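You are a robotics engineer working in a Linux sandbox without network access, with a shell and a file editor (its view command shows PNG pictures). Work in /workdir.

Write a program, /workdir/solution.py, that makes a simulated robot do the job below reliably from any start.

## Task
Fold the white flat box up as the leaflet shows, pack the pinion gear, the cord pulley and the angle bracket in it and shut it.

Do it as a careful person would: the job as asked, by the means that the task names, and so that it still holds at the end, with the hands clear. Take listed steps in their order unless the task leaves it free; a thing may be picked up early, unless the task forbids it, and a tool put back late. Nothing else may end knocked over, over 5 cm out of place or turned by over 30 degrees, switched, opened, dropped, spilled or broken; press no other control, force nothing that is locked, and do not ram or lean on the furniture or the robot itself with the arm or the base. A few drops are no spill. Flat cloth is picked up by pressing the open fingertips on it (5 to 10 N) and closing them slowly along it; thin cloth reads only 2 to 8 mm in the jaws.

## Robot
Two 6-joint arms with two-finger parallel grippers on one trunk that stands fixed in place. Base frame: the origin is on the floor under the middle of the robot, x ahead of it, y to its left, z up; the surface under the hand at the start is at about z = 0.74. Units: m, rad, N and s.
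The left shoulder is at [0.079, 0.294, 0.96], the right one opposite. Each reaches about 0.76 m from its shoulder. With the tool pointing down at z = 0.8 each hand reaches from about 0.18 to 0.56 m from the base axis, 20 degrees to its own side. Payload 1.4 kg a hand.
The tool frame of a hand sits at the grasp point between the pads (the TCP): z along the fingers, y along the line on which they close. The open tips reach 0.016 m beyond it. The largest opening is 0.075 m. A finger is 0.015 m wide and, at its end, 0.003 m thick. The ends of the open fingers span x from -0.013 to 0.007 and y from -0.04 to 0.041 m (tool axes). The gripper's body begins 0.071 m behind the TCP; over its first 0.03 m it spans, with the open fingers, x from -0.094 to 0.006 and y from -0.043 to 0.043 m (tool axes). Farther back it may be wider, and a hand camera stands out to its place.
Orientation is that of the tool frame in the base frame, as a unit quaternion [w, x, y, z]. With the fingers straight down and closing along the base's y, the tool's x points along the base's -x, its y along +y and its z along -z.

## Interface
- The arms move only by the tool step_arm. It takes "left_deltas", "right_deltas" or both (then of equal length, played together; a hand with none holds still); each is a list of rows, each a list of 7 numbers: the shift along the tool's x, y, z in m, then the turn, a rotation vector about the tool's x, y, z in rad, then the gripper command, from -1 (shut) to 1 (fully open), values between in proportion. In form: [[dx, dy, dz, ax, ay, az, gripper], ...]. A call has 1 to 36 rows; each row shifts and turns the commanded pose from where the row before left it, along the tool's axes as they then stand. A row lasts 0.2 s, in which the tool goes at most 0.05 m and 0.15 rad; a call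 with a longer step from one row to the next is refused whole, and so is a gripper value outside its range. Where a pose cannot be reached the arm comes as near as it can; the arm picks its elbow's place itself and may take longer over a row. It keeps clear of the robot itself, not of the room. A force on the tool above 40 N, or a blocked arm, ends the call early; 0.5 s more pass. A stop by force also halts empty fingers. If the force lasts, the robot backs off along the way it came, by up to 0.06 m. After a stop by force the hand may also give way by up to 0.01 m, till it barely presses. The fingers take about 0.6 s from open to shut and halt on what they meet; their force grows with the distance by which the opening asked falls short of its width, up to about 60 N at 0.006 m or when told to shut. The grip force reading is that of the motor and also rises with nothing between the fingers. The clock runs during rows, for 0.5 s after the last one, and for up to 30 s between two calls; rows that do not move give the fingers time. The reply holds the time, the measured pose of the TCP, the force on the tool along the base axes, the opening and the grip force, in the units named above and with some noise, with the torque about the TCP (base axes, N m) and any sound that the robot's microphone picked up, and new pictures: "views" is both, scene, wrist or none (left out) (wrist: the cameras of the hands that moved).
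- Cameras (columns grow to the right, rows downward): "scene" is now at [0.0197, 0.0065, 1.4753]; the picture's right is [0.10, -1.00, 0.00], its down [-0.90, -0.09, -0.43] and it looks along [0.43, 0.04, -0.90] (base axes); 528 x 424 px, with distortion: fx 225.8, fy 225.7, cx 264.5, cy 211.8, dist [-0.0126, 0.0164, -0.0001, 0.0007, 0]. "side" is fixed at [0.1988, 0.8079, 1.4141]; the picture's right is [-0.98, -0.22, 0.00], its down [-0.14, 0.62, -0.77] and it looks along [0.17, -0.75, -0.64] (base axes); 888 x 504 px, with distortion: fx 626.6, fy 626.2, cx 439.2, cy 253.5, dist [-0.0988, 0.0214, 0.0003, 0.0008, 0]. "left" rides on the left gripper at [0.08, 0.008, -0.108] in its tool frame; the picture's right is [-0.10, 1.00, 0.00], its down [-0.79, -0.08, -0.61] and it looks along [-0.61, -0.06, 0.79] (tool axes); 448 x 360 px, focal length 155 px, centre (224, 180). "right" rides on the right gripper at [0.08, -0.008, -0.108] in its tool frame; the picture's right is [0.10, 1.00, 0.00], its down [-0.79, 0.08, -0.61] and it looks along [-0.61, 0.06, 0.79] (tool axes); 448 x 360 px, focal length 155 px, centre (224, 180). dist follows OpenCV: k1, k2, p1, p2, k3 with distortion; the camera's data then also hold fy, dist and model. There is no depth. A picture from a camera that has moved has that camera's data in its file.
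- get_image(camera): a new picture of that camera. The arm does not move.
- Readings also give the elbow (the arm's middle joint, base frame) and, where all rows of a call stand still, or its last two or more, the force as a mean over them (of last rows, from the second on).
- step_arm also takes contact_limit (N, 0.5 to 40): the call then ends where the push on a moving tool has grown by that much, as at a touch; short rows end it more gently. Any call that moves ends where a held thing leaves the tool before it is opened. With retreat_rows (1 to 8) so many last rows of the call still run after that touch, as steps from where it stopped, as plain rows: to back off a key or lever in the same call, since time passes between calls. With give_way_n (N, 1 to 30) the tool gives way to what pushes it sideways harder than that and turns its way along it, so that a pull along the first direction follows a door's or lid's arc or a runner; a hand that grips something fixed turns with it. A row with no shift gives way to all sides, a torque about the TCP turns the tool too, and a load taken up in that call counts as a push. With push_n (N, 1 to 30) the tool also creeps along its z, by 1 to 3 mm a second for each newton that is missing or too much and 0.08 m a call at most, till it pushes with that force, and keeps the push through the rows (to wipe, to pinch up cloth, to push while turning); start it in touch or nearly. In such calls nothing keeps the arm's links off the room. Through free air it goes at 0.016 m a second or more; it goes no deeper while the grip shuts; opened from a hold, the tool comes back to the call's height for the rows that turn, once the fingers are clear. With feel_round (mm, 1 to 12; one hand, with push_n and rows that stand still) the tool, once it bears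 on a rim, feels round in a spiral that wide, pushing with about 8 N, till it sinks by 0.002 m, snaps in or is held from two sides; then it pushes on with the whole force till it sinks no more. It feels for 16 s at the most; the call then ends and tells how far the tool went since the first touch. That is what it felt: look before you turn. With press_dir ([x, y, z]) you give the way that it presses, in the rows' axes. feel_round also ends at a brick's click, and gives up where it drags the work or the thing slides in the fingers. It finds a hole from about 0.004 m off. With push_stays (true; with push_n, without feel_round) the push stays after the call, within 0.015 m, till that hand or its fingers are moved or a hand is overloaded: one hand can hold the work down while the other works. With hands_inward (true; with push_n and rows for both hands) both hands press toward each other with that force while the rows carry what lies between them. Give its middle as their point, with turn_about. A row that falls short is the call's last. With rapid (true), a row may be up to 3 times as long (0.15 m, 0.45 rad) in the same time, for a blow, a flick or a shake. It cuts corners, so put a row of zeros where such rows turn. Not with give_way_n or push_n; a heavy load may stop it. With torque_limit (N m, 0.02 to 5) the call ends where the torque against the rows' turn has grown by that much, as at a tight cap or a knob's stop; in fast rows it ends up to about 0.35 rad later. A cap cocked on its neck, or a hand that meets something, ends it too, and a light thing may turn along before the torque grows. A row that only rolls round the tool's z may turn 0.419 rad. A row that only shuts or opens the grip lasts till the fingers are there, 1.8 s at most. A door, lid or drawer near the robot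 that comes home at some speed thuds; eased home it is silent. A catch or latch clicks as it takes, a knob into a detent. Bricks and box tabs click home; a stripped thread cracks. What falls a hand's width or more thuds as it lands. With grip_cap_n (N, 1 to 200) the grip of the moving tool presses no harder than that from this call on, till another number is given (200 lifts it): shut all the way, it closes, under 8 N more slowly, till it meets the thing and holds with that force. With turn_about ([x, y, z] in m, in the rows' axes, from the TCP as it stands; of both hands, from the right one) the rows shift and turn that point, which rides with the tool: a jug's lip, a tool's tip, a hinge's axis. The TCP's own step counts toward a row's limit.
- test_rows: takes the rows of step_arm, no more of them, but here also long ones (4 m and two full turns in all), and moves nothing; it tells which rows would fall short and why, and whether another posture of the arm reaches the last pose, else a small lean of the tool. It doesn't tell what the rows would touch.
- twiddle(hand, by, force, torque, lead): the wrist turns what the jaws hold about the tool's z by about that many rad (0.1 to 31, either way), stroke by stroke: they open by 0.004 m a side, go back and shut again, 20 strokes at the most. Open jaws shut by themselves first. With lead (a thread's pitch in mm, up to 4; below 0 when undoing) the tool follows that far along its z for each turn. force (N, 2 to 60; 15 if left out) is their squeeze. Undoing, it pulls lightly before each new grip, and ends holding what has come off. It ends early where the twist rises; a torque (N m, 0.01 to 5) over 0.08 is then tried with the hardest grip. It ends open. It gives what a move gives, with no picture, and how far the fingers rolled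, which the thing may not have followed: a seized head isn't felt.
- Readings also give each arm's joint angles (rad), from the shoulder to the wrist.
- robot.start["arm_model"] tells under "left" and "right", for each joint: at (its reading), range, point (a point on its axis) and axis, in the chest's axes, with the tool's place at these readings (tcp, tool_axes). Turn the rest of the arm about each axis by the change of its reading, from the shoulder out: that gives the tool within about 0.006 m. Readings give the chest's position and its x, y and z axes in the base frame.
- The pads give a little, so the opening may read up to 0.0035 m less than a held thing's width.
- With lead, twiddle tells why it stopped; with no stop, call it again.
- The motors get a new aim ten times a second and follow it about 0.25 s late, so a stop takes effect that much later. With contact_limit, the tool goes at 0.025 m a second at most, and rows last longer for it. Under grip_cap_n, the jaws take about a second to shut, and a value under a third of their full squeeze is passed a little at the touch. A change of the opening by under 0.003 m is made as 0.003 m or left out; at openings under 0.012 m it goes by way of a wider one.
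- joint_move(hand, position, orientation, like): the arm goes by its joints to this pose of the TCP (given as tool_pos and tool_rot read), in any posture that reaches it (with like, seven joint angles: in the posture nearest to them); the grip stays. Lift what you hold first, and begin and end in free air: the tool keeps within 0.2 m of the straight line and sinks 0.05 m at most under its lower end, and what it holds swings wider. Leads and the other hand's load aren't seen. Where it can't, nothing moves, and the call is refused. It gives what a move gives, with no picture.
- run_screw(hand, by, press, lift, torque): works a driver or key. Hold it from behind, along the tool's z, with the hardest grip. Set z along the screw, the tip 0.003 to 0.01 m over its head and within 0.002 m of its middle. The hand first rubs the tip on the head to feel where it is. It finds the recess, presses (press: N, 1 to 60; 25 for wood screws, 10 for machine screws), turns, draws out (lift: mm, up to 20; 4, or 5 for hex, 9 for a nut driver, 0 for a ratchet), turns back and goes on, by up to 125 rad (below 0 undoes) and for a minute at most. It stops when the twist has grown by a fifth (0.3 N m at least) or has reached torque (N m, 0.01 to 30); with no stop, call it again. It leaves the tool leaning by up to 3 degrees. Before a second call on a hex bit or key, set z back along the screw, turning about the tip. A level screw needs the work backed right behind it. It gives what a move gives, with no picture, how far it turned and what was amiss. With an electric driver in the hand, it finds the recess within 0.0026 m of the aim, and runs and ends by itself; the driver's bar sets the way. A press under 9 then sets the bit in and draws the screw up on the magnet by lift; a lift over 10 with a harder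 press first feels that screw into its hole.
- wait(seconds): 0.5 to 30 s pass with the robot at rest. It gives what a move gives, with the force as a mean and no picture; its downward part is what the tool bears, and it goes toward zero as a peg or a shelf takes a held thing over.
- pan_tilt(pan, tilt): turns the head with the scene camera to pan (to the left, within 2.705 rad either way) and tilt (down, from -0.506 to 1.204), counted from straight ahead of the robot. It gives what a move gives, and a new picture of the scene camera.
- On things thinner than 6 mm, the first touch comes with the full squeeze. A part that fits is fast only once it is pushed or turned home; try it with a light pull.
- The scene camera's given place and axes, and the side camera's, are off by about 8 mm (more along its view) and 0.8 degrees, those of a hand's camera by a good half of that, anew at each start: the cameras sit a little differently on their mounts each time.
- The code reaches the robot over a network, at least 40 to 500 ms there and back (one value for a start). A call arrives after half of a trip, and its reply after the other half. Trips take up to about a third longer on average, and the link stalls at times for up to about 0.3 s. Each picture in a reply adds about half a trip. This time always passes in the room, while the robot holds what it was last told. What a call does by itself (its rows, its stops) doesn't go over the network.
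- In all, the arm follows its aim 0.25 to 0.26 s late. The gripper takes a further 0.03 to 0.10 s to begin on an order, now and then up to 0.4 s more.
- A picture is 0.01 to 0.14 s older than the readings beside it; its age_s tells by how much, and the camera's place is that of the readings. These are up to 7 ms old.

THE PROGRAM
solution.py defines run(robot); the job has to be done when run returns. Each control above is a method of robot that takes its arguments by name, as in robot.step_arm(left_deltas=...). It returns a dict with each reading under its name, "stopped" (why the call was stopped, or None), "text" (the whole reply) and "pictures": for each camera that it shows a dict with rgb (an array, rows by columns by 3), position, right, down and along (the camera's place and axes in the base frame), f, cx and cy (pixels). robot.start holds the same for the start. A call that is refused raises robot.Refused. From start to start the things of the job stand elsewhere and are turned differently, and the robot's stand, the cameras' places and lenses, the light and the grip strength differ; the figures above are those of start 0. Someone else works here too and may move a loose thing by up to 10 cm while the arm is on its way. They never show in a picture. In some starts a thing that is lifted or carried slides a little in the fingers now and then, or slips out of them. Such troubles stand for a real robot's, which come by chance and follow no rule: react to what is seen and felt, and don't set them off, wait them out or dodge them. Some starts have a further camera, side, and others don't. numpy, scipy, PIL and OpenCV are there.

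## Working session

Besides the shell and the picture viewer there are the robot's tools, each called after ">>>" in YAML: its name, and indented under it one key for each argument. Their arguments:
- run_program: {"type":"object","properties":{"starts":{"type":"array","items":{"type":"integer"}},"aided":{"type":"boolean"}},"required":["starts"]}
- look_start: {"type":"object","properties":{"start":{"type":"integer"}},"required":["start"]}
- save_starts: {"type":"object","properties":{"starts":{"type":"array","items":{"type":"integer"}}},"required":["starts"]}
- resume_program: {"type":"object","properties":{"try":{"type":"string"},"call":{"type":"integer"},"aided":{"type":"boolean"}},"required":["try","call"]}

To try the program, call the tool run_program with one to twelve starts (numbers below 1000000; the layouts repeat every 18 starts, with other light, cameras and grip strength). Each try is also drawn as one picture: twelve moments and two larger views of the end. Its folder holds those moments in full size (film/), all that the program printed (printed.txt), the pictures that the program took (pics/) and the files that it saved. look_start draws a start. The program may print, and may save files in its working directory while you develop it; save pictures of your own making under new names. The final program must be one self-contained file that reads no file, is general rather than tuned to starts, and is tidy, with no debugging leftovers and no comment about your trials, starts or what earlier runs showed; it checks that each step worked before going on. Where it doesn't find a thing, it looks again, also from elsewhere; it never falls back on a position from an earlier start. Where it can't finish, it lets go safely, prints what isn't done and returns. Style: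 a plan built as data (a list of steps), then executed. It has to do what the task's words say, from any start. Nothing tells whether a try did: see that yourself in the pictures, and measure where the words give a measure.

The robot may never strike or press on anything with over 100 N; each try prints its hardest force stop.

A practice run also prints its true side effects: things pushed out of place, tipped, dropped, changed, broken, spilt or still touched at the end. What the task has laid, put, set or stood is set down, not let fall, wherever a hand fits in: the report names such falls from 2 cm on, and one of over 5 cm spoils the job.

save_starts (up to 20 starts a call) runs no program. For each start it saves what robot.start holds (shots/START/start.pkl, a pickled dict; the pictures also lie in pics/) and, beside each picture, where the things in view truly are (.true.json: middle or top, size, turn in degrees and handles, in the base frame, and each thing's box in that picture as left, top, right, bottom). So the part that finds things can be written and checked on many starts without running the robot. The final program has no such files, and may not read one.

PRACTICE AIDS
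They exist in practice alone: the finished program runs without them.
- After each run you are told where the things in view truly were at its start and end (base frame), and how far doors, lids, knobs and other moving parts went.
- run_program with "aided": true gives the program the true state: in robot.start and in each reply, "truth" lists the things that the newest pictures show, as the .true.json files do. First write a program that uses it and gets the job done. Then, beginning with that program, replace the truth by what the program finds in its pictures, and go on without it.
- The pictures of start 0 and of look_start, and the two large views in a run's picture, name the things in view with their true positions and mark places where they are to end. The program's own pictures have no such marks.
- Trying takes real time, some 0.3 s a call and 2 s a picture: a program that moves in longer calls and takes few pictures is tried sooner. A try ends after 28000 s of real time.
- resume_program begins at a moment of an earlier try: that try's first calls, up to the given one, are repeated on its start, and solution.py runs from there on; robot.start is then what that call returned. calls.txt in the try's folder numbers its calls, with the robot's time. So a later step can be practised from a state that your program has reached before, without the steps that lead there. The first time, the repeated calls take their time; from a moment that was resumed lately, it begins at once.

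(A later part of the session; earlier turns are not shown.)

View /workdir/tmp/s2.png

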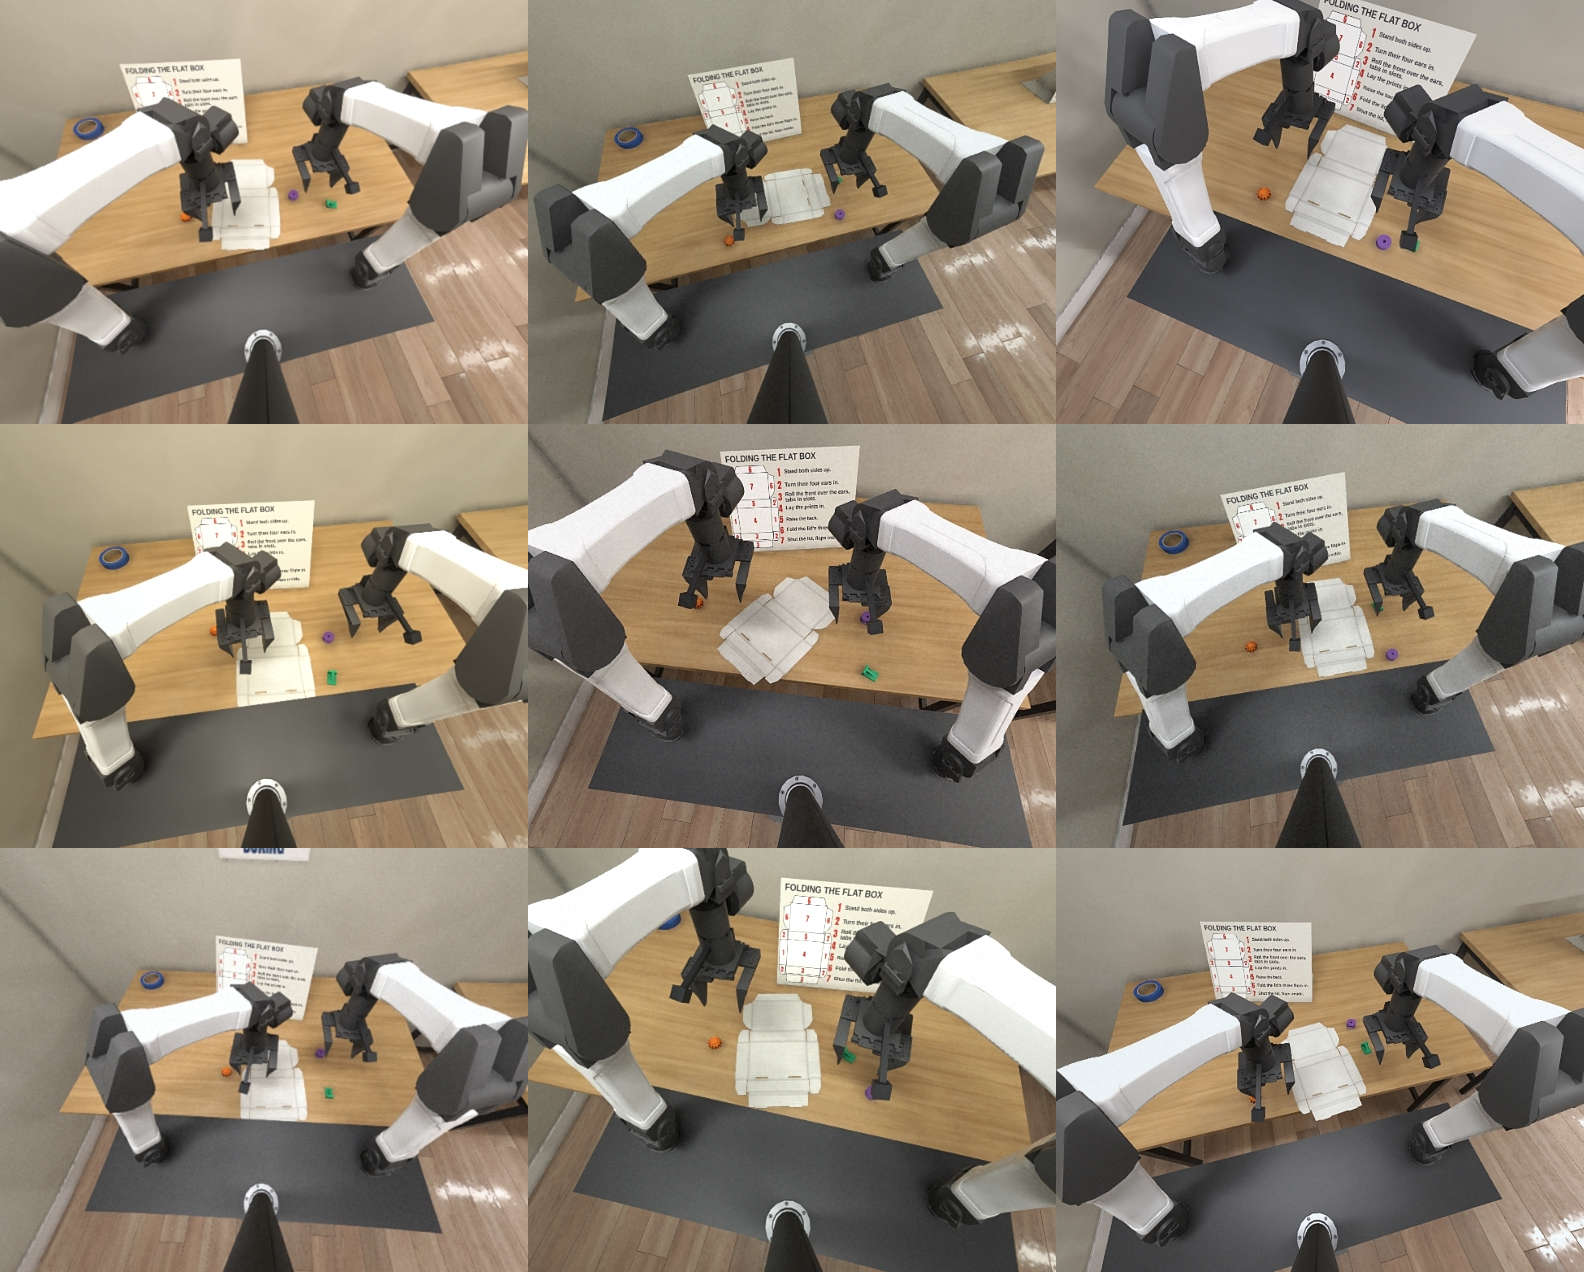

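```bash
cd /workdir; python3 -c "
import cv2, numpy as np
a=cv2.imread('shots/7/pics/000_left.png');b=cv2.imread('shots/14/pics/000_left.png')
cv2.imwrite('tmp/a.png',cv2.resize(np.hstack([a,b]),None,fx=1.8,fy=1.8,interpolation=cv2.INTER_CUBIC))
ims=[cv2.imread(f'shots/{i}/pics/000_side.png') for i in (1,3,10,14)]
cv2.imwrite('tmp/b.png',np.vstack([np.hstack([cv2.resize(i,(800,454)) for i in ims[:2]]),np.hstack([cv2.resize(i,(800,454)) for i in ims[2:]])]))
"
```

```text
(no output)
```

View /workdir/tmp/a.png

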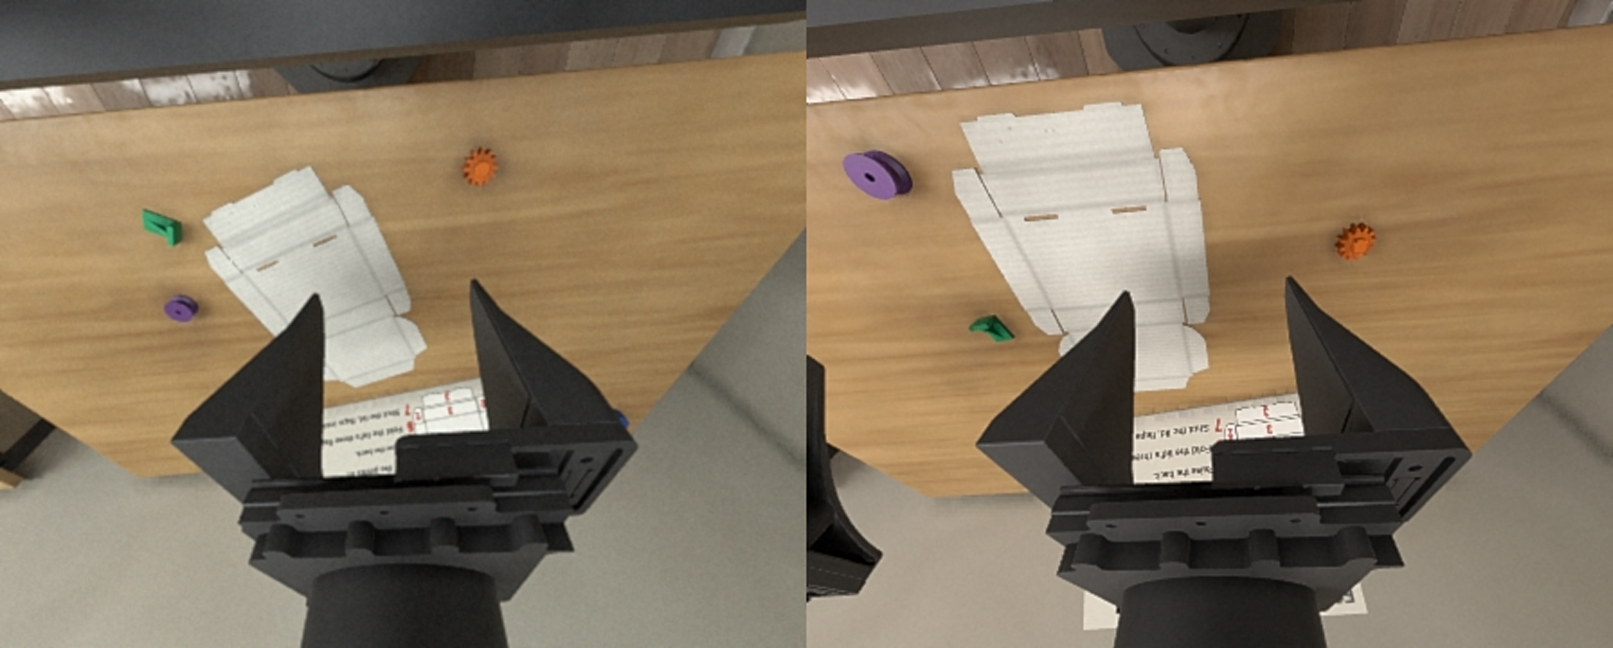

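View /workdir/tmp/b.png

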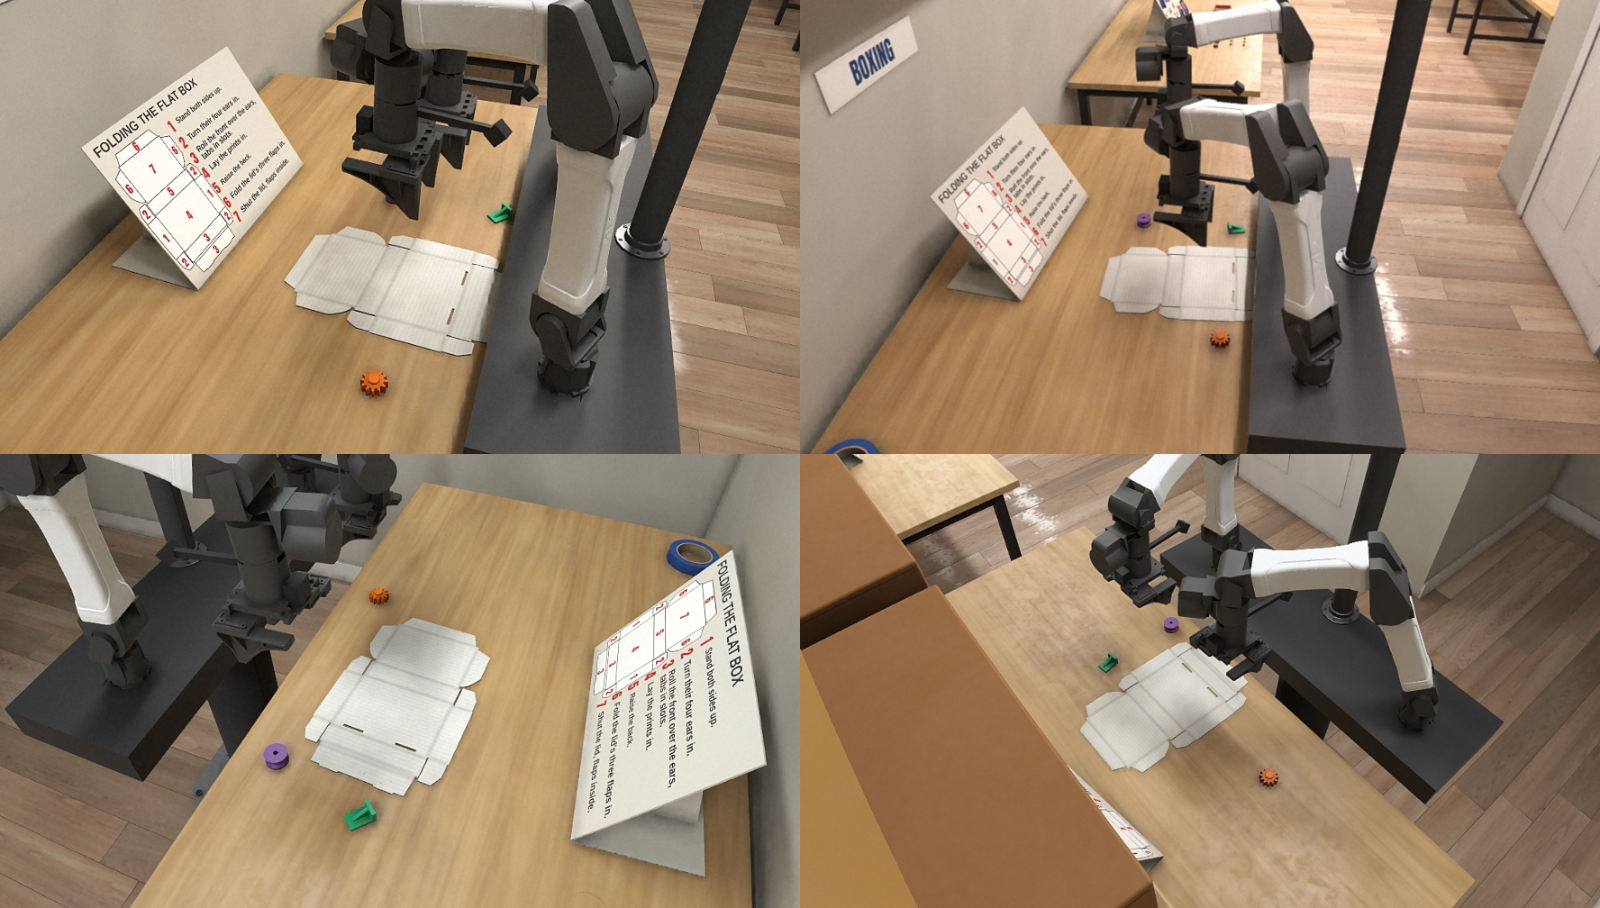

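```bash
cd /workdir; mkdir -p dev; cat > dev/base.py <<'E'
import numpy as np, cv2, pickle, time, os
from scipy.spatial.transform import Rotation as Rot
np.set_printoptions(precision=4,suppress=True,linewidth=200)
def rv(v): return Rot.from_rotvec(np.asarray(v,float)).as_matrix()
def logR(R): return Rot.from_matrix(R).as_rotvec()
def q2R(q): return Rot.from_quat([q[1],q[2],q[3],q[0]]).as_matrix()
def R2q(R):
    q=Rot.from_matrix(R).as_quat(); return [q[3],q[0],q[1],q[2]]
def Rz(d): return rv([0,0,np.radians(d)])
def Rx(d): return rv([np.radians(d),0,0])
def Ry(d): return rv([0,np.radians(d),0])
DOWN=np.diag([-1.,1,-1])
IDX=[0,1,3,4,5,6]
class Kin:
    def __init__(s,m,chest=(0,0,.96)):
        s.at=np.array(m['at'])[IDX]; s.rng=np.array(m['range'])[IDX]
        s.pt=np.array(m['point'])[IDX]+chest; s.ax=np.array(m['axis'])[IDX]; s.ax/=np.linalg.norm(s.ax,axis=1)[:,None]
        s.tcp=np.array(m['tcp'])+chest; s.R=Rot.from_matrix(np.array(m['tool_axes']).T).as_matrix()
    def fk(s,q,full=False):
        R=np.eye(3); t=np.zeros(3); P=[];A=[]
        for i in range(6):
            P.append(R@s.pt[i]+t); A.append(R@s.ax[i])
            Ri=rv(s.ax[i]*(q[i]-s.at[i])); t=t+R@(s.pt[i]-Ri@s.pt[i]); R=R@Ri
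        p=R@s.tcp+t; Rt=R@s.R
        if full: return p,Rt,np.array(P),np.array(A)
        return p,Rt
    def jac(s,q):
        p,R,P,A=s.fk(q,True); return np.vstack([np.cross(A,p-P).T,A.T])
    def ik(s,p,R,q0=None,lim=True):
        q=np.array(s.at if q0 is None else q0,float)
        for it in range(80):
            pp,RR,P,A=s.fk(q,True); e=np.r_[p-pp,.2*logR(R@RR.T)]
            if np.linalg.norm(e)<1e-5: break
            J=np.vstack([np.cross(A,pp-P).T,.2*A.T])
            dq=np.linalg.solve(J.T@J+1e-5*np.eye(6),J.T@e); dq*=min(1,.4/np.abs(dq).max())
            q=q+dq
            if lim: q=np.clip(q,s.rng[:,0],s.rng[:,1])
        return q,np.linalg.norm(e)
E
cat > tmp/e1.py <<'E'
def run(robot):
    print(os.getcwd(), os.listdir('.'), os.path.exists('/workdir/dev'))
    print([m for m in dir(robot) if not m.startswith('_')])
    r=robot.start
    def show(r,tag):
        print(tag,r['clock'],r['left_tool_pos'],r['left_tool_rot'],r['left_ft_force'],r['left_joint angles'],r['stopped'])
    show(r,'start')
    r=robot.step_arm(left_deltas=[[0,0,0.02,0,0,0,1]]*3); show(r,'down6'); print(r['text']); print([k for k in r])
    for i in range(3):
        r=robot.step_arm(left_deltas=[[0,0,0,0,0,0,1]]); show(r,'zero')
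    for i in range(6):
        r=robot.step_arm(left_deltas=[[0.001,0,0,0,0,0,1]]); show(r,'1mm x')
    for i in range(10):
        r=robot.step_arm(left_deltas=[[-0.001,0,0,0,0,0,1]]); show(r,'-1mm x')
    for i in range(6):
        r=robot.step_arm(left_deltas=[[0,0.002,0,0,0,0,1]]); show(r,'2mm y')
    for i in range(6):
        r=robot.step_arm(left_deltas=[[0,-0.002,0,0,0,0,1]]); show(r,'-2mm y')
    for i in range(6):
        r=robot.step_arm(left_deltas=[[0,0,-0.002,0,0,0,1]]); show(r,'-2mm z')
    r=robot.test_rows(left_deltas=[[0,0,0.1,0,0,0,1],[0,-0.2,0,0,0,0,1],[0,0,0,0,0,2.5,1]]); print(r)
    r=robot.get_image(camera='left'); print(r['text']); print(r.get('truth'))
E
cat dev/base.py tmp/e1.py > solution.py
```

```text
(no output)
```

>>> run_program:
  starts: [0]
  aided: true

```text
start 0: the program ran to its end; ended at 30 s after 40 calls; force stops 0; side effects: none; picture: runs/002_start0/film.png
truly, at the start (base frame, m): white flat box middle [0.394, 0.121, 0.741], turned -105.0 degrees; pinion gear middle [0.246, 0.295, 0.751], turned 155.0 degrees; white flat box inside top [0.396, 0.121, 0.743], turned -105.0 degrees; cord pulley middle [0.327, -0.13, 0.75], turned 113.0 degrees; angle bracket middle [0.496, -0.062, 0.751], turned 154.0 degrees; white flat box right front ear middle [0.287, 0.042, 0.741], turned to 0.0 degrees (shut 90.0, open 0.0); white flat box right side middle [0.366, 0.02, 0.741], turned to 0.0 degrees (shut 90.0, open 0.0); white flat box left front ear middle [0.343, 0.244, 0.741], turned to 0.0 degrees (shut 90.0, open 0.0); white flat box front wall middle [0.316, 0.143, 0.741], turned to -0.0 degrees (shut 90.0, open 0.0); white flat box wall top middle [0.295, 0.148, 0.741], turned to -0.0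 degrees (shut 90.0, open 0.0); white flat box left side middle [0.422, 0.223, 0.741], turned to 0.0 degrees (shut 90.0, open 0.0); white flat box inner wall middle [0.274, 0.154, 0.741], turned to 0.0 degrees (shut 90.0, open 0.0); white flat box right back ear middle [0.444, -0.001, 0.741], turned to 0.0 degrees (shut 90.0, open 0.0); white flat box left back ear middle [0.499, 0.201, 0.741], turned to 0.0 degrees (shut 90.0, open 0.0); white flat box back wall middle [0.472, 0.1, 0.741], turned to -0.0 degrees (shut 90.0, open 0.0); white flat box left lid wing middle [0.573, 0.171, 0.741], turned to 0.0 degrees (shut 90.0, open 0.0)
truly, at the end (base frame, m): white flat box middle [0.394, 0.121, 0.741], turned -105.0 degrees; pinion gear middle [0.246, 0.295, 0.751], turned 155.0 degrees; white flat box inside top [0.396, 0.121, 0.743], turned -105.0 degrees; cord pulley middle [0.327, -0.13, 0.75], turned 113.0 degrees; angle bracket middle [0.496, -0.062, 0.751], turned 154.0 degrees; white flat box left front ear middle [0.343, 0.244, 0.741], turned to 0.0 degrees (shut 90.0, open 0.0); white flat box front wall middle [0.316, 0.143, 0.741], turned to -0.0 degrees (shut 90.0, open 0.0); white flat box left side middle [0.422, 0.223, 0.741], turned to 0.0 degrees (shut 90.0, open 0.0); white flat box wall top middle [0.295, 0.148, 0.741], turned to -0.0 degrees (shut 90.0, open 0.0); white flat box inner wall middle [0.274, 0.154, 0.741], turned to 0.0 degrees (shut 90.0, open 0.0); white flat box right front ear middle [0.287, 0.042, 0.741], turned to 0.0 degrees (shut 90.0, open 0.0); white flat box left back ear middle [0.499, 0.201, 0.741], turned to 0.0 degrees (shut 90.0, open 0.0); white flat box right side middle [0.366, 0.02, 0.741], turned to 0.0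 degrees (shut 90.0, open 0.0); white flat box back wall middle [0.472, 0.1, 0.741], turned to -0.0 degrees (shut 90.0, open 0.0); white flat box right back ear middle [0.444, -0.001, 0.741], turned to 0.0 degrees (shut 90.0, open 0.0); white flat box left lid wing middle [0.573, 0.171, 0.741], turned to 0.0 degrees (shut 90.0, open 0.0)
truly, parts that move: white flat box right front ear turns from 90 (shut) to 0 (open) degrees: 0 at the start, 0 to 0 on the way, 0 at the end; white flat box right side turns from 90 (shut) to 0 (open) degrees: 0 at the start, 0 to 0 on the way, 0 at the end; white flat box left front ear turns from 90 (shut) to 0 (open) degrees: 0 at the start, 0 to 0 on the way, 0 at the end; white flat box front wall turns from 90 (shut) to 0 (open) degrees: -0 at the start, -0 to -0 on the way, -0 at the end; white flat box wall top turns from 90 (shut) to 0 (open) degrees: -0 at the start, -0 to -0 on the way, -0 at the end; white flat box left side turns from 90 (shut) to 0 (open) degrees: 0 at the start, 0 to 0 on the way, 0 at the end; white flat box inner wall turns from 90 (shut) to 0 (open) degrees: 0 at the start, 0 to 0 on the way, 0 at the end; white flat box right back ear turns from 90 (shut) to 0 (open) degrees: 0 at the start, 0 to 0 on the way, 0 at the end
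2], 'yaw': 113.0, 'tilt': 0, 'foot_top_z': [0.74, 0.76]}, {'name': 'angle bracket', 'centre': [0.496, -0.062, 0.751], 'size': [0.042, 0.028, 0.022], 'yaw': 154.0, 'tilt': 0, 'foot_top_z': [0.74, 0.762]}, {'name': 'white flat box left front ear', 'centre': [0.343, 0.244, 0.741], 'handles': [[0.324, 0.241, 0.741]], 'moves': 'turns', 'axis': [0.26, 0.96, 0.0], 'pivot': [0.365, 0.239, 0.741], 'now': 0.0, 'shut_open': [90.0, 0.0]}, {'name': 'white flat box front wall', 'centre': [0.316, 0.143, 0.741], 'moves': 'turns', 'axis': [0.26, 0.96, 0.0], 'pivot': [0.334, 0.138, 0.741], 'now': -0.0, 'shut_open': [90.0, 0.0]}, {'name': 'white flat box left side', 'centre': [0.422, 0.223, 0.741], 'moves': 'turns', 'axis': [0.96, -0.26, 0.0], 'pivot': [0.417, 0.205, 0.741], 'now': 0.0, 'shut_open': [90.0, 0.0]}, {'name': 'white flat box wall top', 'centre': [0.295, 0.148, 0.741], 'moves': 'turns', 'axis': [0.26, 0.96, 0.0], 'pivot': [0.298, 0.148, 0.741], 'now': -0.0, 'shut_open': [90.0, 0.0]}, {'name': 'white flat box inner wall', 'centre': [0.274, 0.154, 0.741], 'handles': [[0.264, 0.157, 0.741]], 'moves': 'turns', 'axis': [0.26, 0.96, 0.0], 'pivot': [0.291, 0.149, 0.741], 'now': 0.0, 'shut_open': [90.0, 0.0]}, {'name': 'white flat box right front ear', 'centre': [0.287, 0.042, 0.741], 'handles': [[0.272, 0.05, 0.741]], 'moves': 'turns', 'axis': [0.26, 0.96, 0.0], 'pivot': [0.309, 0.035, 0.741], 'now': 0.0, 'shut_open': [90.0, 0.0]}, {'name': 'white flat box left back ear', 'centre': [0.499, 0.201, 0.741], 'handles': [[0.512, 0.19, 0.741]], 'moves': 'turns', 'axis': [-0.26, -0.96, 0.0], 'pivot': [0.479, 0.208, 0.741], 'now': 0.0, 'shut_open': [90.0, 0.0]}, {'name': 'white flat box right side', 'centre': [0.366, 0.02, 0.741], 'moves': 'turns', 'axis': [-0.96, 0.26, 0.0], 'pivot': [0.371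, 0.038, 0.741], 'now': 0.0, 'shut_open': [90.0, 0.0]}, {'name': 'white flat box back wall', 'centre': [0.472, 0.1, 0.741], 'moves': 'turns', 'axis': [-0.26, -0.96, 0.0], 'pivot': [0.454, 0.105, 0.741], 'now': -0.0, 'shut_open': [90.0, 0.0]}, {'name': 'white flat box right back ear', 'centre': [0.444, -0.001, 0.741], 'handles': [[0.46, -0.001, 0.741]], 'moves': 'turns', 'axis': [-0.26, -0.96, 0.0], 'pivot': [0.423, 0.004, 0.741], 'now': 0.0, 'shut_open': [90.0, 0.0]}, {'name': 'white flat box left lid wing', 'centre': [0.573, 0.171, 0.741], 'handles': [[0.583, 0.176, 0.741]], 'moves': 'turns', 'axis': [0.96, -0.26, 0.0], 'pivot': [0.568, 0.159, 0.741], 'now': 0.0, 'shut_open': [90.0, 0.0]}]
```

```bash
cd /workdir; ls -R runs/002_start0 | head -40; cut -c1-260 runs/002_start0/printed.txt | head -90; head -5 runs/002_start0/calls.txt
```

```text
runs/002_start0:
calls.txt
film
film.png
pics
printed.txt
solution.py

runs/002_start0/film:
00_0s.png
01_5s.png
02_5s.png
03_11s.png
04_11s.png
05_16s.png
06_16s.png
07_22s.png
08_22s.png
09_27s.png
10_27s.png
11_30s.png

runs/002_start0/pics:
000_left.json
000_left.png
000_right.json
000_right.png
000_scene.json
000_scene.png
000_side.json
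000_side.png
045_left.json
045_left.png
/workdir/runs/002_start0 ['.link', 'solution.py', 'printed.txt', 'pics'] True
['Refused', 'start']
start 0.0 [0.3459, 0.1952, 0.9714] [0.006, 0.001, 1.0, 0.003] [-0.4, -0.9, -0.3] [0.311, 0.274, 0.0, 1.545, 1.312, 1.58, 0.309] None
down6 1.2 [0.3488, 0.1948, 0.916] [0.012, 0.0, 1.0, 0.001] [0.9, 0.4, 0.8] [0.311, 0.298, 0.0, 1.733, 1.089, 1.58, 0.311] None
clock: 1.2
left_tool_pos: [0.3488, 0.1948, 0.916]
left_tool_rot: [0.012, 0.0, 1.0, 0.001]
left_ft_force: [0.9, 0.4, 0.8]
left_wrist_torque: [0.01, 0.03, 0.04]
left_grip_width: 0.0749
left_grasp_force: 0.1
left_joint angles: [0.311, 0.298, 0.0, 1.733, 1.089, 1.58, 0.311]
left_elbow: [0.153, 0.2699, 1.2121]
right_tool_pos: [0.2705, -0.0302, 0.9526]
right_tool_rot: [0.0, -0.003, 1.0, 0.005]
right_ft_force: [-0.4, 0.0, -0.4]
right_wrist_torque: [-0.01, 0.0, 0.01]
right_grip_width: 0.0749
right_grasp_force: 0.0
right_joint angles: [0.812, 0.379, 0.0, 1.482, 1.274, 1.564, 0.806]
right_elbow: [0.1409, -0.215, 1.205]
left joints allow a turn about the tool's z of: [2.443, -1.745]
chest position: [-0.0, 0.0, 0.96]
chest axes: [[1.0, 0.0, 0.0], [0.0, 1.0, 0.0], [0.0, 0.0, 1.0]]
head pan, tilt: [0.098, 1.122]
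['stopped', 'text', 'clock', 'left_tool_pos', 'left_tool_rot', 'left_ft_force', 'left_wrist_torque', 'left_grip_width', 'left_grasp_force', 'left_joint angles', 'left_elbow', 'right_tool_pos', 'right_tool_rot', 'right_ft_force', 'right_wrist_torque', 'right_gr
zero 2.0 [0.3486, 0.1949, 0.916] [0.011, 0.0, 1.0, 0.001] [-0.2, -0.8, 1.0] [0.311, 0.298, 0.0, 1.733, 1.089, 1.58, 0.311] None
zero 2.8 [0.3486, 0.1949, 0.9159] [0.011, 0.0, 1.0, 0.001] [0.8, 0.1, 0.3] [0.311, 0.298, 0.0, 1.733, 1.089, 1.58, 0.311] None
zero 3.5 [0.3485, 0.1949, 0.9159] [0.011, 0.0, 1.0, 0.001] [0.8, 0.2, 0.6] [0.311, 0.298, 0.0, 1.733, 1.089, 1.58, 0.311] None
1mm x 4.4 [0.3474, 0.195, 0.9148] [0.01, 0.0, 1.0, 0.002] [0.6, 0.0, 0.2] [0.311, 0.298, 0.0, 1.738, 1.087, 1.58, 0.311] None
1mm x 5.1 [0.3461, 0.1956, 0.914] [0.008, 0.0, 1.0, 0.003] [0.1, 0.0, 0.3] [0.311, 0.297, 0.0, 1.744, 1.087, 1.58, 0.311] None
1mm x 5.9 [0.3452, 0.1953, 0.9126] [0.007, 0.0, 1.0, 0.003] [1.6, -0.3, 0.0] [0.312, 0.297, 0.0, 1.749, 1.084, 1.58, 0.311] None
1mm x 6.7 [0.3451, 0.1954, 0.9125] [0.007, 0.001, 1.0, 0.003] [0.5, -0.9, 0.0] [0.312, 0.297, 0.0, 1.749, 1.084, 1.58, 0.311] None
1mm x 7.5 [0.3433, 0.1954, 0.9114] [0.004, 0.001, 1.0, 0.003] [2.3, -1.2, 0.9] [0.314, 0.297, 0.0, 1.756, 1.082, 1.58, 0.312] None
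1mm x 8.3 [0.3415, 0.1966, 0.9101] [0.002, 0.001, 1.0, 0.004] [2.0, 0.0, -0.8] [0.312, 0.297, 0.0, 1.763, 1.082, 1.58, 0.311] None
-1mm x 9.1 [0.3414, 0.1966, 0.9099] [0.001, 0.001, 1.0, 0.004] [0.9, 0.0, 0.1] [0.312, 0.297, 0.0, 1.763, 1.082, 1.58, 0.311] None
-1mm x 9.8 [0.3415, 0.1967, 0.9099] [0.001, 0.001, 1.0, 0.004] [-0.1, 0.6, -0.3] [0.312, 0.297, 0.0, 1.763, 1.082, 1.58, 0.311] None
-1mm x 10.6 [0.3415, 0.1967, 0.9099] [0.001, 0.001, 1.0, 0.004] [0.7, -0.5, 0.9] [0.312, 0.297, 0.0, 1.763, 1.082, 1.58, 0.311] None
-1mm x 11.4 [0.3416, 0.197, 0.9098] [0.001, 0.0, 1.0, 0.004] [-1.1, -0.6, -1.0] [0.311, 0.297, 0.0, 1.763, 1.082, 1.58, 0.311] None
-1mm x 12.3 [0.342, 0.1968, 0.91] [0.002, 0.0, 1.0, 0.004] [-1.6, 0.0, 0.5] [0.311, 0.298, 0.0, 1.761, 1.082, 1.58, 0.311] None
-1mm x 13.0 [0.3431, 0.1957, 0.9112] [0.004, 0.001, 1.0, 0.003] [-3.2, 1.3, -0.6] [0.314, 0.298, 0.0, 1.756, 1.084, 1.58, 0.311] None
-1mm x 13.8 [0.3443, 0.1964, 0.9115] [0.005, 0.0, 1.0, 0.004] [-2.6, 0.6, -0.9] [0.311, 0.298, 0.0, 1.754, 1.082, 1.58, 0.311] None
-1mm x 14.6 [0.3459, 0.196, 0.912] [0.007, 0.0, 1.0, 0.003] [-2.8, 0.1, -0.6] [0.309, 0.3, 0.0, 1.747, 1.082, 1.58, 0.311] None
-1mm x 15.4 [0.3467, 0.1958, 0.9114] [0.006, 0.0, 1.0, 0.003] [-2.4, 0.6, 0.4] [0.309, 0.304, 0.0, 1.745, 1.082, 1.58, 0.311] None
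-1mm x 16.1 [0.3489, 0.1951, 0.9118] [0.008, -0.001, 1.0, 0.003] [-2.2, 0.1, -1.0] [0.309, 0.311, 0.0, 1.735, 1.082, 1.58, 0.311] None
2mm y 16.9 [0.3495, 0.1961, 0.9117] [0.009, 0.0, 1.0, 0.002] [-1.7, 0.1, 0.8] [0.305, 0.309, 0.0, 1.737, 1.082, 1.58, 0.305] None
2mm y 17.7 [0.3499, 0.1982, 0.9121] [0.008, 0.0, 1.0, 0.003] [-0.1, -0.5, -0.2] [0.3, 0.309, 0.0, 1.735, 1.082, 1.58, 0.3] None
2mm y 18.5 [0.3504, 0.1994, 0.9119] [0.009, 0.0, 1.0, 0.003] [-0.1, 0.1, 0.3] [0.297, 0.309, 0.0, 1.737, 1.082, 1.58, 0.297] None
2mm y 19.2 [0.3511, 0.2016, 0.9118] [0.008, 0.0, 1.0, 0.003] [1.0, -0.6, 0.1] [0.29, 0.309, 0.0, 1.735, 1.082, 1.58, 0.29] None
2mm y 20.1 [0.3514, 0.2037, 0.912] [0.008, -0.001, 1.0, 0.003] [1.1, 0.2, -0.4] [0.284, 0.309, 0.0, 1.737, 1.082, 1.58, 0.286] None
2mm y 20.8 [0.3523, 0.2054, 0.912] [0.009, 0.0, 1.0, 0.003] [1.9, -0.9, 1.6] [0.278, 0.309, 0.0, 1.737, 1.082, 1.581, 0.279] None
-2mm y 21.6 [0.3519, 0.2049, 0.912] [0.009, 0.0, 1.0, 0.003] [1.1, -1.1, 0.0] [0.281, 0.309, 0.0, 1.737, 1.082, 1.58, 0.281] None
-2mm y 22.4 [0.3518, 0.2042, 0.9121] [0.009, 0.001, 1.0, 0.003] [0.7, -0.4, -0.9] [0.283, 0.309, 0.0, 1.737, 1.082, 1.58, 0.281] None
-2mm y 23.2 [0.3515, 0.2037, 0.912] [0.008, 0.002, 1.0, 0.003] [-0.2, 0.6, 0.3] [0.284, 0.309, 0.0, 1.737, 1.082, 1.58, 0.281] None
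-2mm y 23.9 [0.3512, 0.202, 0.9118] [0.008, 0.002, 1.0, 0.003] [0.6, 0.6, -0.1] [0.29, 0.309, 0.0, 1.737, 1.082, 1.58, 0.286] None
-2mm y 24.7 [0.3506, 0.1999, 0.9118] [0.008, 0.003, 1.0, 0.003] [0.0, -0.1, 0.0] [0.295, 0.311, 0.0, 1.737, 1.082, 1.58, 0.291] None
-2mm y 25.5 [0.3502, 0.1991, 0.9117] [0.008, 0.003, 1.0, 0.003] [-1.7, 1.4, -0.7] [0.298, 0.311, 0.0, 1.737, 1.082, 1.58, 0.293] None
-2mm z 26.3 [0.35, 0.1984, 0.9126] [0.008, 0.003, 1.0, 0.003] [-2.2, 1.3, -0.4] [0.3, 0.311, 0.0, 1.731, 1.086, 1.58, 0.295] None
-2mm z 27.1 [0.3495, 0.1983, 0.9132] [0.007, 0.003, 1.0, 0.003] [-0.8, 1.1, -0.8] [0.3, 0.311, 0.0, 1.73, 1.091, 1.58, 0.295] None
-2mm z 27.9 [0.3492, 0.1982, 0.9149] [0.005, 0.003, 1.0, 0.003] [-2.0, 1.4, -1.5] [0.302, 0.311, 0.0, 1.724, 1.1, 1.58, 0.297] None
-2mm z 28.7 [0.3496, 0.1977, 0.9165] [0.005, 0.003, 1.0, 0.003] [-0.6, 1.0, -1.3] [0.302, 0.311, 0.0, 1.716, 1.107, 1.58, 0.298] None
-2mm z 29.5 [0.3501, 0.1976, 0.9193] [0.005, 0.003, 1.0, 0.003] [-0.5, 1.0, -0.7] [0.302, 0.309, 0.0, 1.707, 1.117, 1.58, 0.298] None
-2mm z 30.3 [0.3497, 0.1975, 0.9209] [0.004, 0.003, 1.0, 0.003] [0.0, 0.5, -0.5] [0.302, 0.309, 0.0, 1.702, 1.124, 1.58, 0.298] None
{'stopped': None, 'text': 'left hand would fall short: row 2, 3 (row 2: the arm would meet the other arm; short by 0.082 m and 0.0 rad; no clear posture reaches the last pose from here)', 'left hand would fall short': 'row 2, 3 (row 2: the arm would meet the o
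taken
[{'name': 'white flat box', 'centre': [0.394, 0.121, 0.741], 'size': [0.173, 0.125, 0.003], 'yaw': -105.0, 'tilt': 0, 'foot_top_z': [0.74, 0.743]}, {'name': 'pinion gear', 'centre': [0.246, 0.295, 0.751], 'size': [0.041, 0.041, 0.022], 'yaw': 155.0, 'tilt': 0,
1 1.2 s step_arm
2 2.0 s step_arm
3 2.8 s step_arm
4 3.5 s step_arm
5 4.4 s step_arm
```

```bash
cd /workdir; cat > dev/mot.py <<'E'
H=('left','right')
class Bot:
    def __init__(s,robot,cmd=None,grip=None):
        s.rb=robot; s.r=robot.start; s.log=[]
        m=robot.start.get('arm_model') or pickle.load(open('/workdir/shots/0/start.pkl','rb'))['arm_model']
        s.kin={h:Kin(m[h]) for h in H}
        s.cmd=cmd or {h:s.pose(h) for h in H}
        s.grip=grip or {h:1.0 for h in H}
        s.n=0
    def pose(s,h): return np.array(s.r[h+'_tool_pos']),q2R(s.r[h+'_tool_rot'])
    def q(s,h): return np.array(s.r[h+'_joint angles'])[IDX]
    def F(s,h): return np.array(s.r[h+'_ft_force'])
    def note(s,r,tag=''):
        s.r=r; s.n+=1
        s.log.append(dict(tag=tag,cmd=dict(s.cmd),grip=dict(s.grip),**{k:v for k,v in r.items() if k!='pictures'}))
    def path(s,v=0.025,w=0.12,views='none',hold=0,tag='',opts={},**P):
        """P[hand]=list of (p,R,grip) way points; both lists equally long"""
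        hs=list(P); n=len(P[hs[0]]); seq={h:[] for h in hs}; cur={h:(*s.cmd[h],s.grip[h]) for h in hs}
        for i in range(n):
            nx={}
            for h in hs:
                wp=P[h][i]; nx[h]=(cur[h][0] if wp[0] is None else np.array(wp[0],float),cur[h][1] if wp[1] is None else wp[1],cur[h][2] if len(wp)<3 or wp[2] is None else wp[2])
            k=max(1,max(int(np.ceil(max(np.linalg.norm(nx[h][0]-cur[h][0])/v,np.linalg.norm(logR(cur[h][1].T@nx[h][1]))/w)-1e-6)) for h in hs))
            for h in hs:
                a,b=cur[h],nx[h]; d=logR(a[1].T@b[1])
                seq[h]+=[(a[0]+(b[0]-a[0])*t,a[1]@rv(d*t),a[2]+(b[2]-a[2])*t) for t in np.arange(1,k+1)/k]
            cur=nx
        for h in hs: seq[h]+=[seq[h][-1]]*hold
        N=len(seq[hs[0]])
        for i in range(0,N,36):
            kw={}
            for h in hs:
                rows=[]; p,R=s.cmd[h]
                for (p2,R2,g) in seq[h][i:i+36]:
                    rows.append([*map(float,R.T@(p2-p)),*map(float,logR(R.T@R2)),float(np.clip(g,-1,1))]); p,R=p2,R2
                kw[h+'_deltas']=rows; s.cmd[h]=(p,R); s.grip[h]=g
            r=s.rb.step_arm(views=views if i+36>=N else 'none',**kw,**opts); s.note(r,tag)
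            extra=[l for l in r['text'].split('\n') if not l.startswith(('clock','left_','right_','chest','head','left joints','right joints'))]
            if extra: print('   !!',tag,extra)
            if r['stopped']:
                for h in hs: s.cmd[h]=s.pose(h)
                break
        return r
    def go(s,h,p=None,R=None,g=None,**k): return s.path(**{h:[(p,R,g)]},**k)
    def show(s,h,tag=''):
        p,R=s.pose(h); pc,Rc=s.cmd[h]
        print(f"{s.n:3d} t{s.r['clock']:.0f} {tag:10s} {h[0]} p{p} e_mm{np.round((p-pc)*1e3,1)} e_deg{np.round(np.degrees(logR(R@Rc.T)),1)} F{s.F(h)} w{s.r[h+'_grip_width']} gf{s.r[h+'_grasp_force']}")
    def pic(s,cam,name=None):
        r=s.rb.get_image(camera=cam); s.n+=1; pc=r['pictures'][cam]; s.truth=r.get('truth')
        if name: pickle.dump(dict(pic=pc,r={k:v for k,v in s.r.items() if k!='pictures'},truth=s.truth,cmd=dict(s.cmd)),open(name+'.pkl','wb'))
        return pc
    def save(s): pickle.dump(s.log,open('log.pkl','wb'))
E
cat > tmp/t.py <<'E'
exec(open('dev/base.py').read())
d=pickle.load(open('shots/0/start.pkl','rb')); k=Kin(d['arm_model']['left'])
c=d['pictures']['side']; 
for dist in (.35,.42):
  P=c['position']+dist*c['along']; print(P)
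  a,r,dn=c['along'],c['right'],c['down']
  for zn,z in (('-r',-r),('dn',dn),('-a',-a),('-r+dn',(dn-r)/2**.5)):
    for xn,x in (('a',a),('-a',-a),('r',r),('-r',-r),('dn',dn),('-dn',-dn),('r+dn',(r+dn)/2**.5)):
        if abs(x@z)>.1: continue
        R=Rot.from_matrix(np.c_[x,np.cross(z,x),z]).as_matrix(); q,e=k.ik(P,R)
        if e<1e-3: print(zn,xn,q)
E
python3 tmp/t.py
```

```text
[0.2578 0.5453 1.1904]
-r a [-1.4553 -0.398   2.149  -0.1803  0.3365  0.8772]
-r dn [-1.345  -0.6278  2.2374 -0.0389  0.4468 -0.6936]
-r+dn a [-1.0959 -0.3412  1.5553  0.9535  1.3151  0.5347]
-r+dn r+dn [-0.7826 -0.3954  1.6117  0.9293  1.5768 -0.8621]
[0.2696 0.4928 1.1456]
-r a [-1.3633 -0.617   2.4343 -0.2466  0.4285  0.8772]
-r dn [-1.1775 -0.8706  2.485  -0.0438  0.6144 -0.6936]
-r+dn a [-0.8836 -0.5577  1.8703  0.835   1.4921  0.6537]
-r+dn r+dn [-0.5063 -0.5505  1.8821  0.8328  1.8077 -0.7089]
```

```bash
cd /workdir; cat > tmp/e1.py <<'E'
def run(robot):
    b=Bot(robot); c=robot.start['pictures']['side']; a,r,dn=c['along'],c['right'],c['down']
    b.go('right',[.3,-.3,.97])
    # box views
    for i,(p,yaw) in enumerate([((.44,.11,.86),-15),((.52,.09,.86),-15),((.40,.12,.80),-15),((.56,.07,.80),-15)]):
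        b.go('left',p,Rz(yaw)@DOWN,g=-1,hold=3); b.show('left'); b.pic('left',f'box{i}')
    b.go('left',[.35,.3,1.0],DOWN,g=1)
    P=c['position']+.33*a-0.05*r
    def fr(x,z): return Rot.from_matrix(np.c_[x,np.cross(z,x),z]).as_matrix()
    R=fr(dn,-r)
    b.note(robot.joint_move(hand='left',position=list(P),orientation=R2q(R))); b.cmd['left']=(P,R); b.show('left')
    b.pic('side','g0')
    b.go('left',g=-1,hold=5); b.pic('side','g1'); b.pic('left','g1l')
    b.go('left',P,fr(a,-r),hold=3); b.show('left'); b.pic('side','g2')
    b.go('left',g=1,hold=5); b.pic('side','g3')
    b.go('left',P,fr(dn,-r)@Rz(-60),hold=3); b.show('left'); b.pic('side','g4')
    b.save()
E
cat dev/base.py dev/mot.py tmp/e1.py > solution.py
```

```text
(no output)
```

>>> run_program:
  starts: [0]
  aided: true

```text
start 0: the program ran to its end; ended at 28 s after 21 calls; force stops 0; side effects: none; picture: runs/003_start0/film.png
truly, at the start (base frame, m): white flat box middle [0.394, 0.121, 0.741], turned -105.0 degrees; pinion gear middle [0.246, 0.295, 0.751], turned 155.0 degrees; white flat box inside top [0.396, 0.121, 0.743], turned -105.0 degrees; cord pulley middle [0.327, -0.13, 0.75], turned 113.0 degrees; angle bracket middle [0.496, -0.062, 0.751], turned 154.0 degrees; white flat box right front ear middle [0.287, 0.042, 0.741], turned to 0.0 degrees (shut 90.0, open 0.0); white flat box right side middle [0.366, 0.02, 0.741], turned to 0.0 degrees (shut 90.0, open 0.0); white flat box left front ear middle [0.343, 0.244, 0.741], turned to 0.0 degrees (shut 90.0, open 0.0); white flat box front wall middle [0.316, 0.143, 0.741], turned to -0.0 degrees (shut 90.0, open 0.0); white flat box wall top middle [0.295, 0.148, 0.741], turned to -0.0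 degrees (shut 90.0, open 0.0); white flat box left side middle [0.422, 0.223, 0.741], turned to 0.0 degrees (shut 90.0, open 0.0); white flat box inner wall middle [0.274, 0.154, 0.741], turned to 0.0 degrees (shut 90.0, open 0.0); white flat box right back ear middle [0.444, -0.001, 0.741], turned to 0.0 degrees (shut 90.0, open 0.0); white flat box left back ear middle [0.499, 0.201, 0.741], turned to 0.0 degrees (shut 90.0, open 0.0); white flat box back wall middle [0.472, 0.1, 0.741], turned to -0.0 degrees (shut 90.0, open 0.0); white flat box left lid wing middle [0.573, 0.171, 0.741], turned to 0.0 degrees (shut 90.0, open 0.0)
truly, at the end (base frame, m): white flat box middle [0.394, 0.121, 0.741], turned -105.0 degrees; pinion gear middle [0.246, 0.295, 0.751], turned 155.0 degrees; white flat box inside top [0.396, 0.121, 0.743], turned -105.0 degrees; cord pulley middle [0.327, -0.13, 0.75], turned 113.0 degrees; angle bracket middle [0.496, -0.062, 0.751], turned 154.0 degrees; white flat box right side middle [0.366, 0.02, 0.741], turned to 0.0 degrees (shut 90.0, open 0.0); white flat box right back ear middle [0.444, -0.001, 0.741], turned to 0.0 degrees (shut 90.0, open 0.0); white flat box right front ear middle [0.287, 0.042, 0.741], turned to 0.0 degrees (shut 90.0, open 0.0); white flat box right lid wing middle [0.523, -0.013, 0.741], turned to 0.0 degrees (shut 90.0, open 0.0)
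truly, parts that move: white flat box right front ear turns from 90 (shut) to 0 (open) degrees: 0 at the start, 0 to 0 on the way, 0 at the end; white flat box right side turns from 90 (shut) to 0 (open) degrees: 0 at the start, 0 to 0 on the way, 0 at the end; white flat box left front ear turns from 90 (shut) to 0 (open) degrees: 0 at the start, 0 to 0 on the way, 0 at the end; white flat box front wall turns from 90 (shut) to 0 (open) degrees: -0 at the start, -0 to -0 on the way, -0 at the end; white flat box wall top turns from 90 (shut) to 0 (open) degrees: -0 at the start, -0 to -0 on the way, -0 at the end; white flat box left side turns from 90 (shut) to 0 (open) degrees: 0 at the start, 0 to 0 on the way, 0 at the end; white flat box inner wall turns from 90 (shut) to 0 (open) degrees: 0 at the start, 0 to 0 on the way, 0 at the end; white flat box right back ear turns from 90 (shut) to 0 (open) degrees: 0 at the start, 0 to 0 on the way, 0 at the end
  2 t5            l p[0.4429 0.1121 0.8631] e_mm[2.9 2.1 3.1] e_deg[-0.1 -0.7  0.5] F[-4.6  1.5 -0.3] w0.0 gf45.9
   !!  ['left hand out of reach, approached as far as the arm can: row 3 (row 3: joint 4 at its end (1 is at the shoulder); short by 0.012 m and 0.0 rad)']
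  4 t7            l p[0.5174 0.0829 0.8643] e_mm[-2.6 -7.1  4.3] e_deg[-3.5 -7.9  0.1] F[-4.5  1.6 -0.5] w0.0 gf46.2
  6 t9            l p[0.3685 0.1325 0.794 ] e_mm[-31.5  12.5  -6. ] e_deg[ 0.3  0.2 -0.1] F[ 2.1 -0.5 -0.5] w0.0 gf46.3
   !!  ["left hand out of reach, approached as far as the arm can: row 6 (row 6: the arm can't take that pose from this posture; short by 0.005 m and 0.0 rad)"]
  8 t11            l p[0.5071 0.0827 0.8038] e_mm[-52.9  12.7   3.8] e_deg[-1.  -2.6  0.2] F[-3.4  0.9  0.7] w0.0 gf45.9
 11 t16            l p[0.3042 0.5723 1.2041] e_mm[1.  1.  0.9] e_deg[-0.6  0.2 -0. ] F[ 0.7 -0.7  0. ] w0.0749 gf0.0
 16 t23            l p[0.3033 0.57   1.2019] e_mm[ 0.1 -1.3 -1.3] e_deg[-0.1  0.2  0.1] F[ 0.7 -0.3 -0.9] w0.0 gf45.8
 20 t28            l p[0.303  0.5729 1.1979] e_mm[-0.2  1.6 -5.3] e_deg[-1.   0.2 -0.1] F[-0.4  0.3 -1. ] w0.0749 gf0.0
```

```bash
cd /workdir; cat > dev/vis.py <<'E'
def proj(c,P):
    P=np.atleast_2d(P)-c['position']; x=P@c['right']; y=P@c['down']; z=P@c['along']; x=x/z; y=y/z
    if 'dist' in c:
        k1,k2,p1,p2,k3=c['dist']; r2=x*x+y*y; d=1+k1*r2+k2*r2*r2+k3*r2**3
        x,y=x*d+2*p1*x*y+p2*(r2+2*x*x),y*d+p1*(r2+2*y*y)+2*p2*x*y
    return np.c_[c['f']*x+c['cx'],c.get('fy',c['f'])*y+c['cy']]
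def rect(c,O,U,V,ur,vr,res):
    us=np.arange(ur[0],ur[1],res); vs=np.arange(vr[0],vr[1],res)
    P=O+us[None,:,None]*U+vs[:,None,None]*V
    m=proj(c,P.reshape(-1,3)).reshape(len(vs),len(us),2).astype(np.float32)-.5
    return cv2.remap(np.ascontiguousarray(c['rgb'][...,::-1]),m[...,0],m[...,1],cv2.INTER_CUBIC)
def grid(im,ur,vr,res,step=.01):
    ov=im.copy()
    for u in np.arange(np.ceil(ur[0]/step),ur[1]/step):
        x=int(round((u*step-ur[0])/res)); cv2.line(ov,(x,0),(x,im.shape[0]),(0,0,255) if u==0 else (255,200,0),1)
        if u%2==0: cv2.putText(im,str(int(round(u*step*1000))),(x+1,12),0,.4,(0,255,255),1);cv2.putText(ov,str(int(round(u*step*1000))),(x+1,12),0,.4,(0,255,255),1)
    for v in np.arange(np.ceil(vr[0]/step),vr[1]/step):
        y=int(round((v*step-vr[0])/res)); cv2.line(ov,(0,y),(im.shape[1],y),(0,0,255) if v==0 else (255,200,0),1)
        if v%2==0: cv2.putText(im,str(int(round(v*step*1000))),(1,y-1),0,.4,(0,255,255),1);cv2.putText(ov,str(int(round(v*step*1000))),(1,y-1),0,.4,(0,255,255),1)
    return cv2.addWeighted(im,.7,ov,.3,0)
E
cat > tmp/t.py <<'E'
exec(open('dev/base.py').read());exec(open('dev/vis.py').read())
out=[]
for n,ax,off in (('g0',0,.04),('g1',0,0),('g2',1,0),('g3',1,0)):
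    d=pickle.load(open(f'runs/003_start0/{n}.pkl','rb')); p=np.array(d['r']['left_tool_pos']);R=q2R(d['r']['left_tool_rot']); c=d['pic']
    o=R[:,1-ax]; o=o*np.sign(o@(c['position']-p))
    ur=(-.11,.11) if ax==0 else (-.09,.09); vr=(-.2,.04)
    im=rect(c,p+o*off,R[:,ax],R[:,2],ur,vr,.0003); im=(255*(im/255.)**.55).astype(np.uint8)
    out.append(grid(im,ur,vr,.0003))
cv2.imwrite('tmp/a.png',np.hstack(out[:2]));cv2.imwrite('tmp/b.png',np.hstack(out[2:]))
E
python3 tmp/t.py
```

```text
(no output)
```

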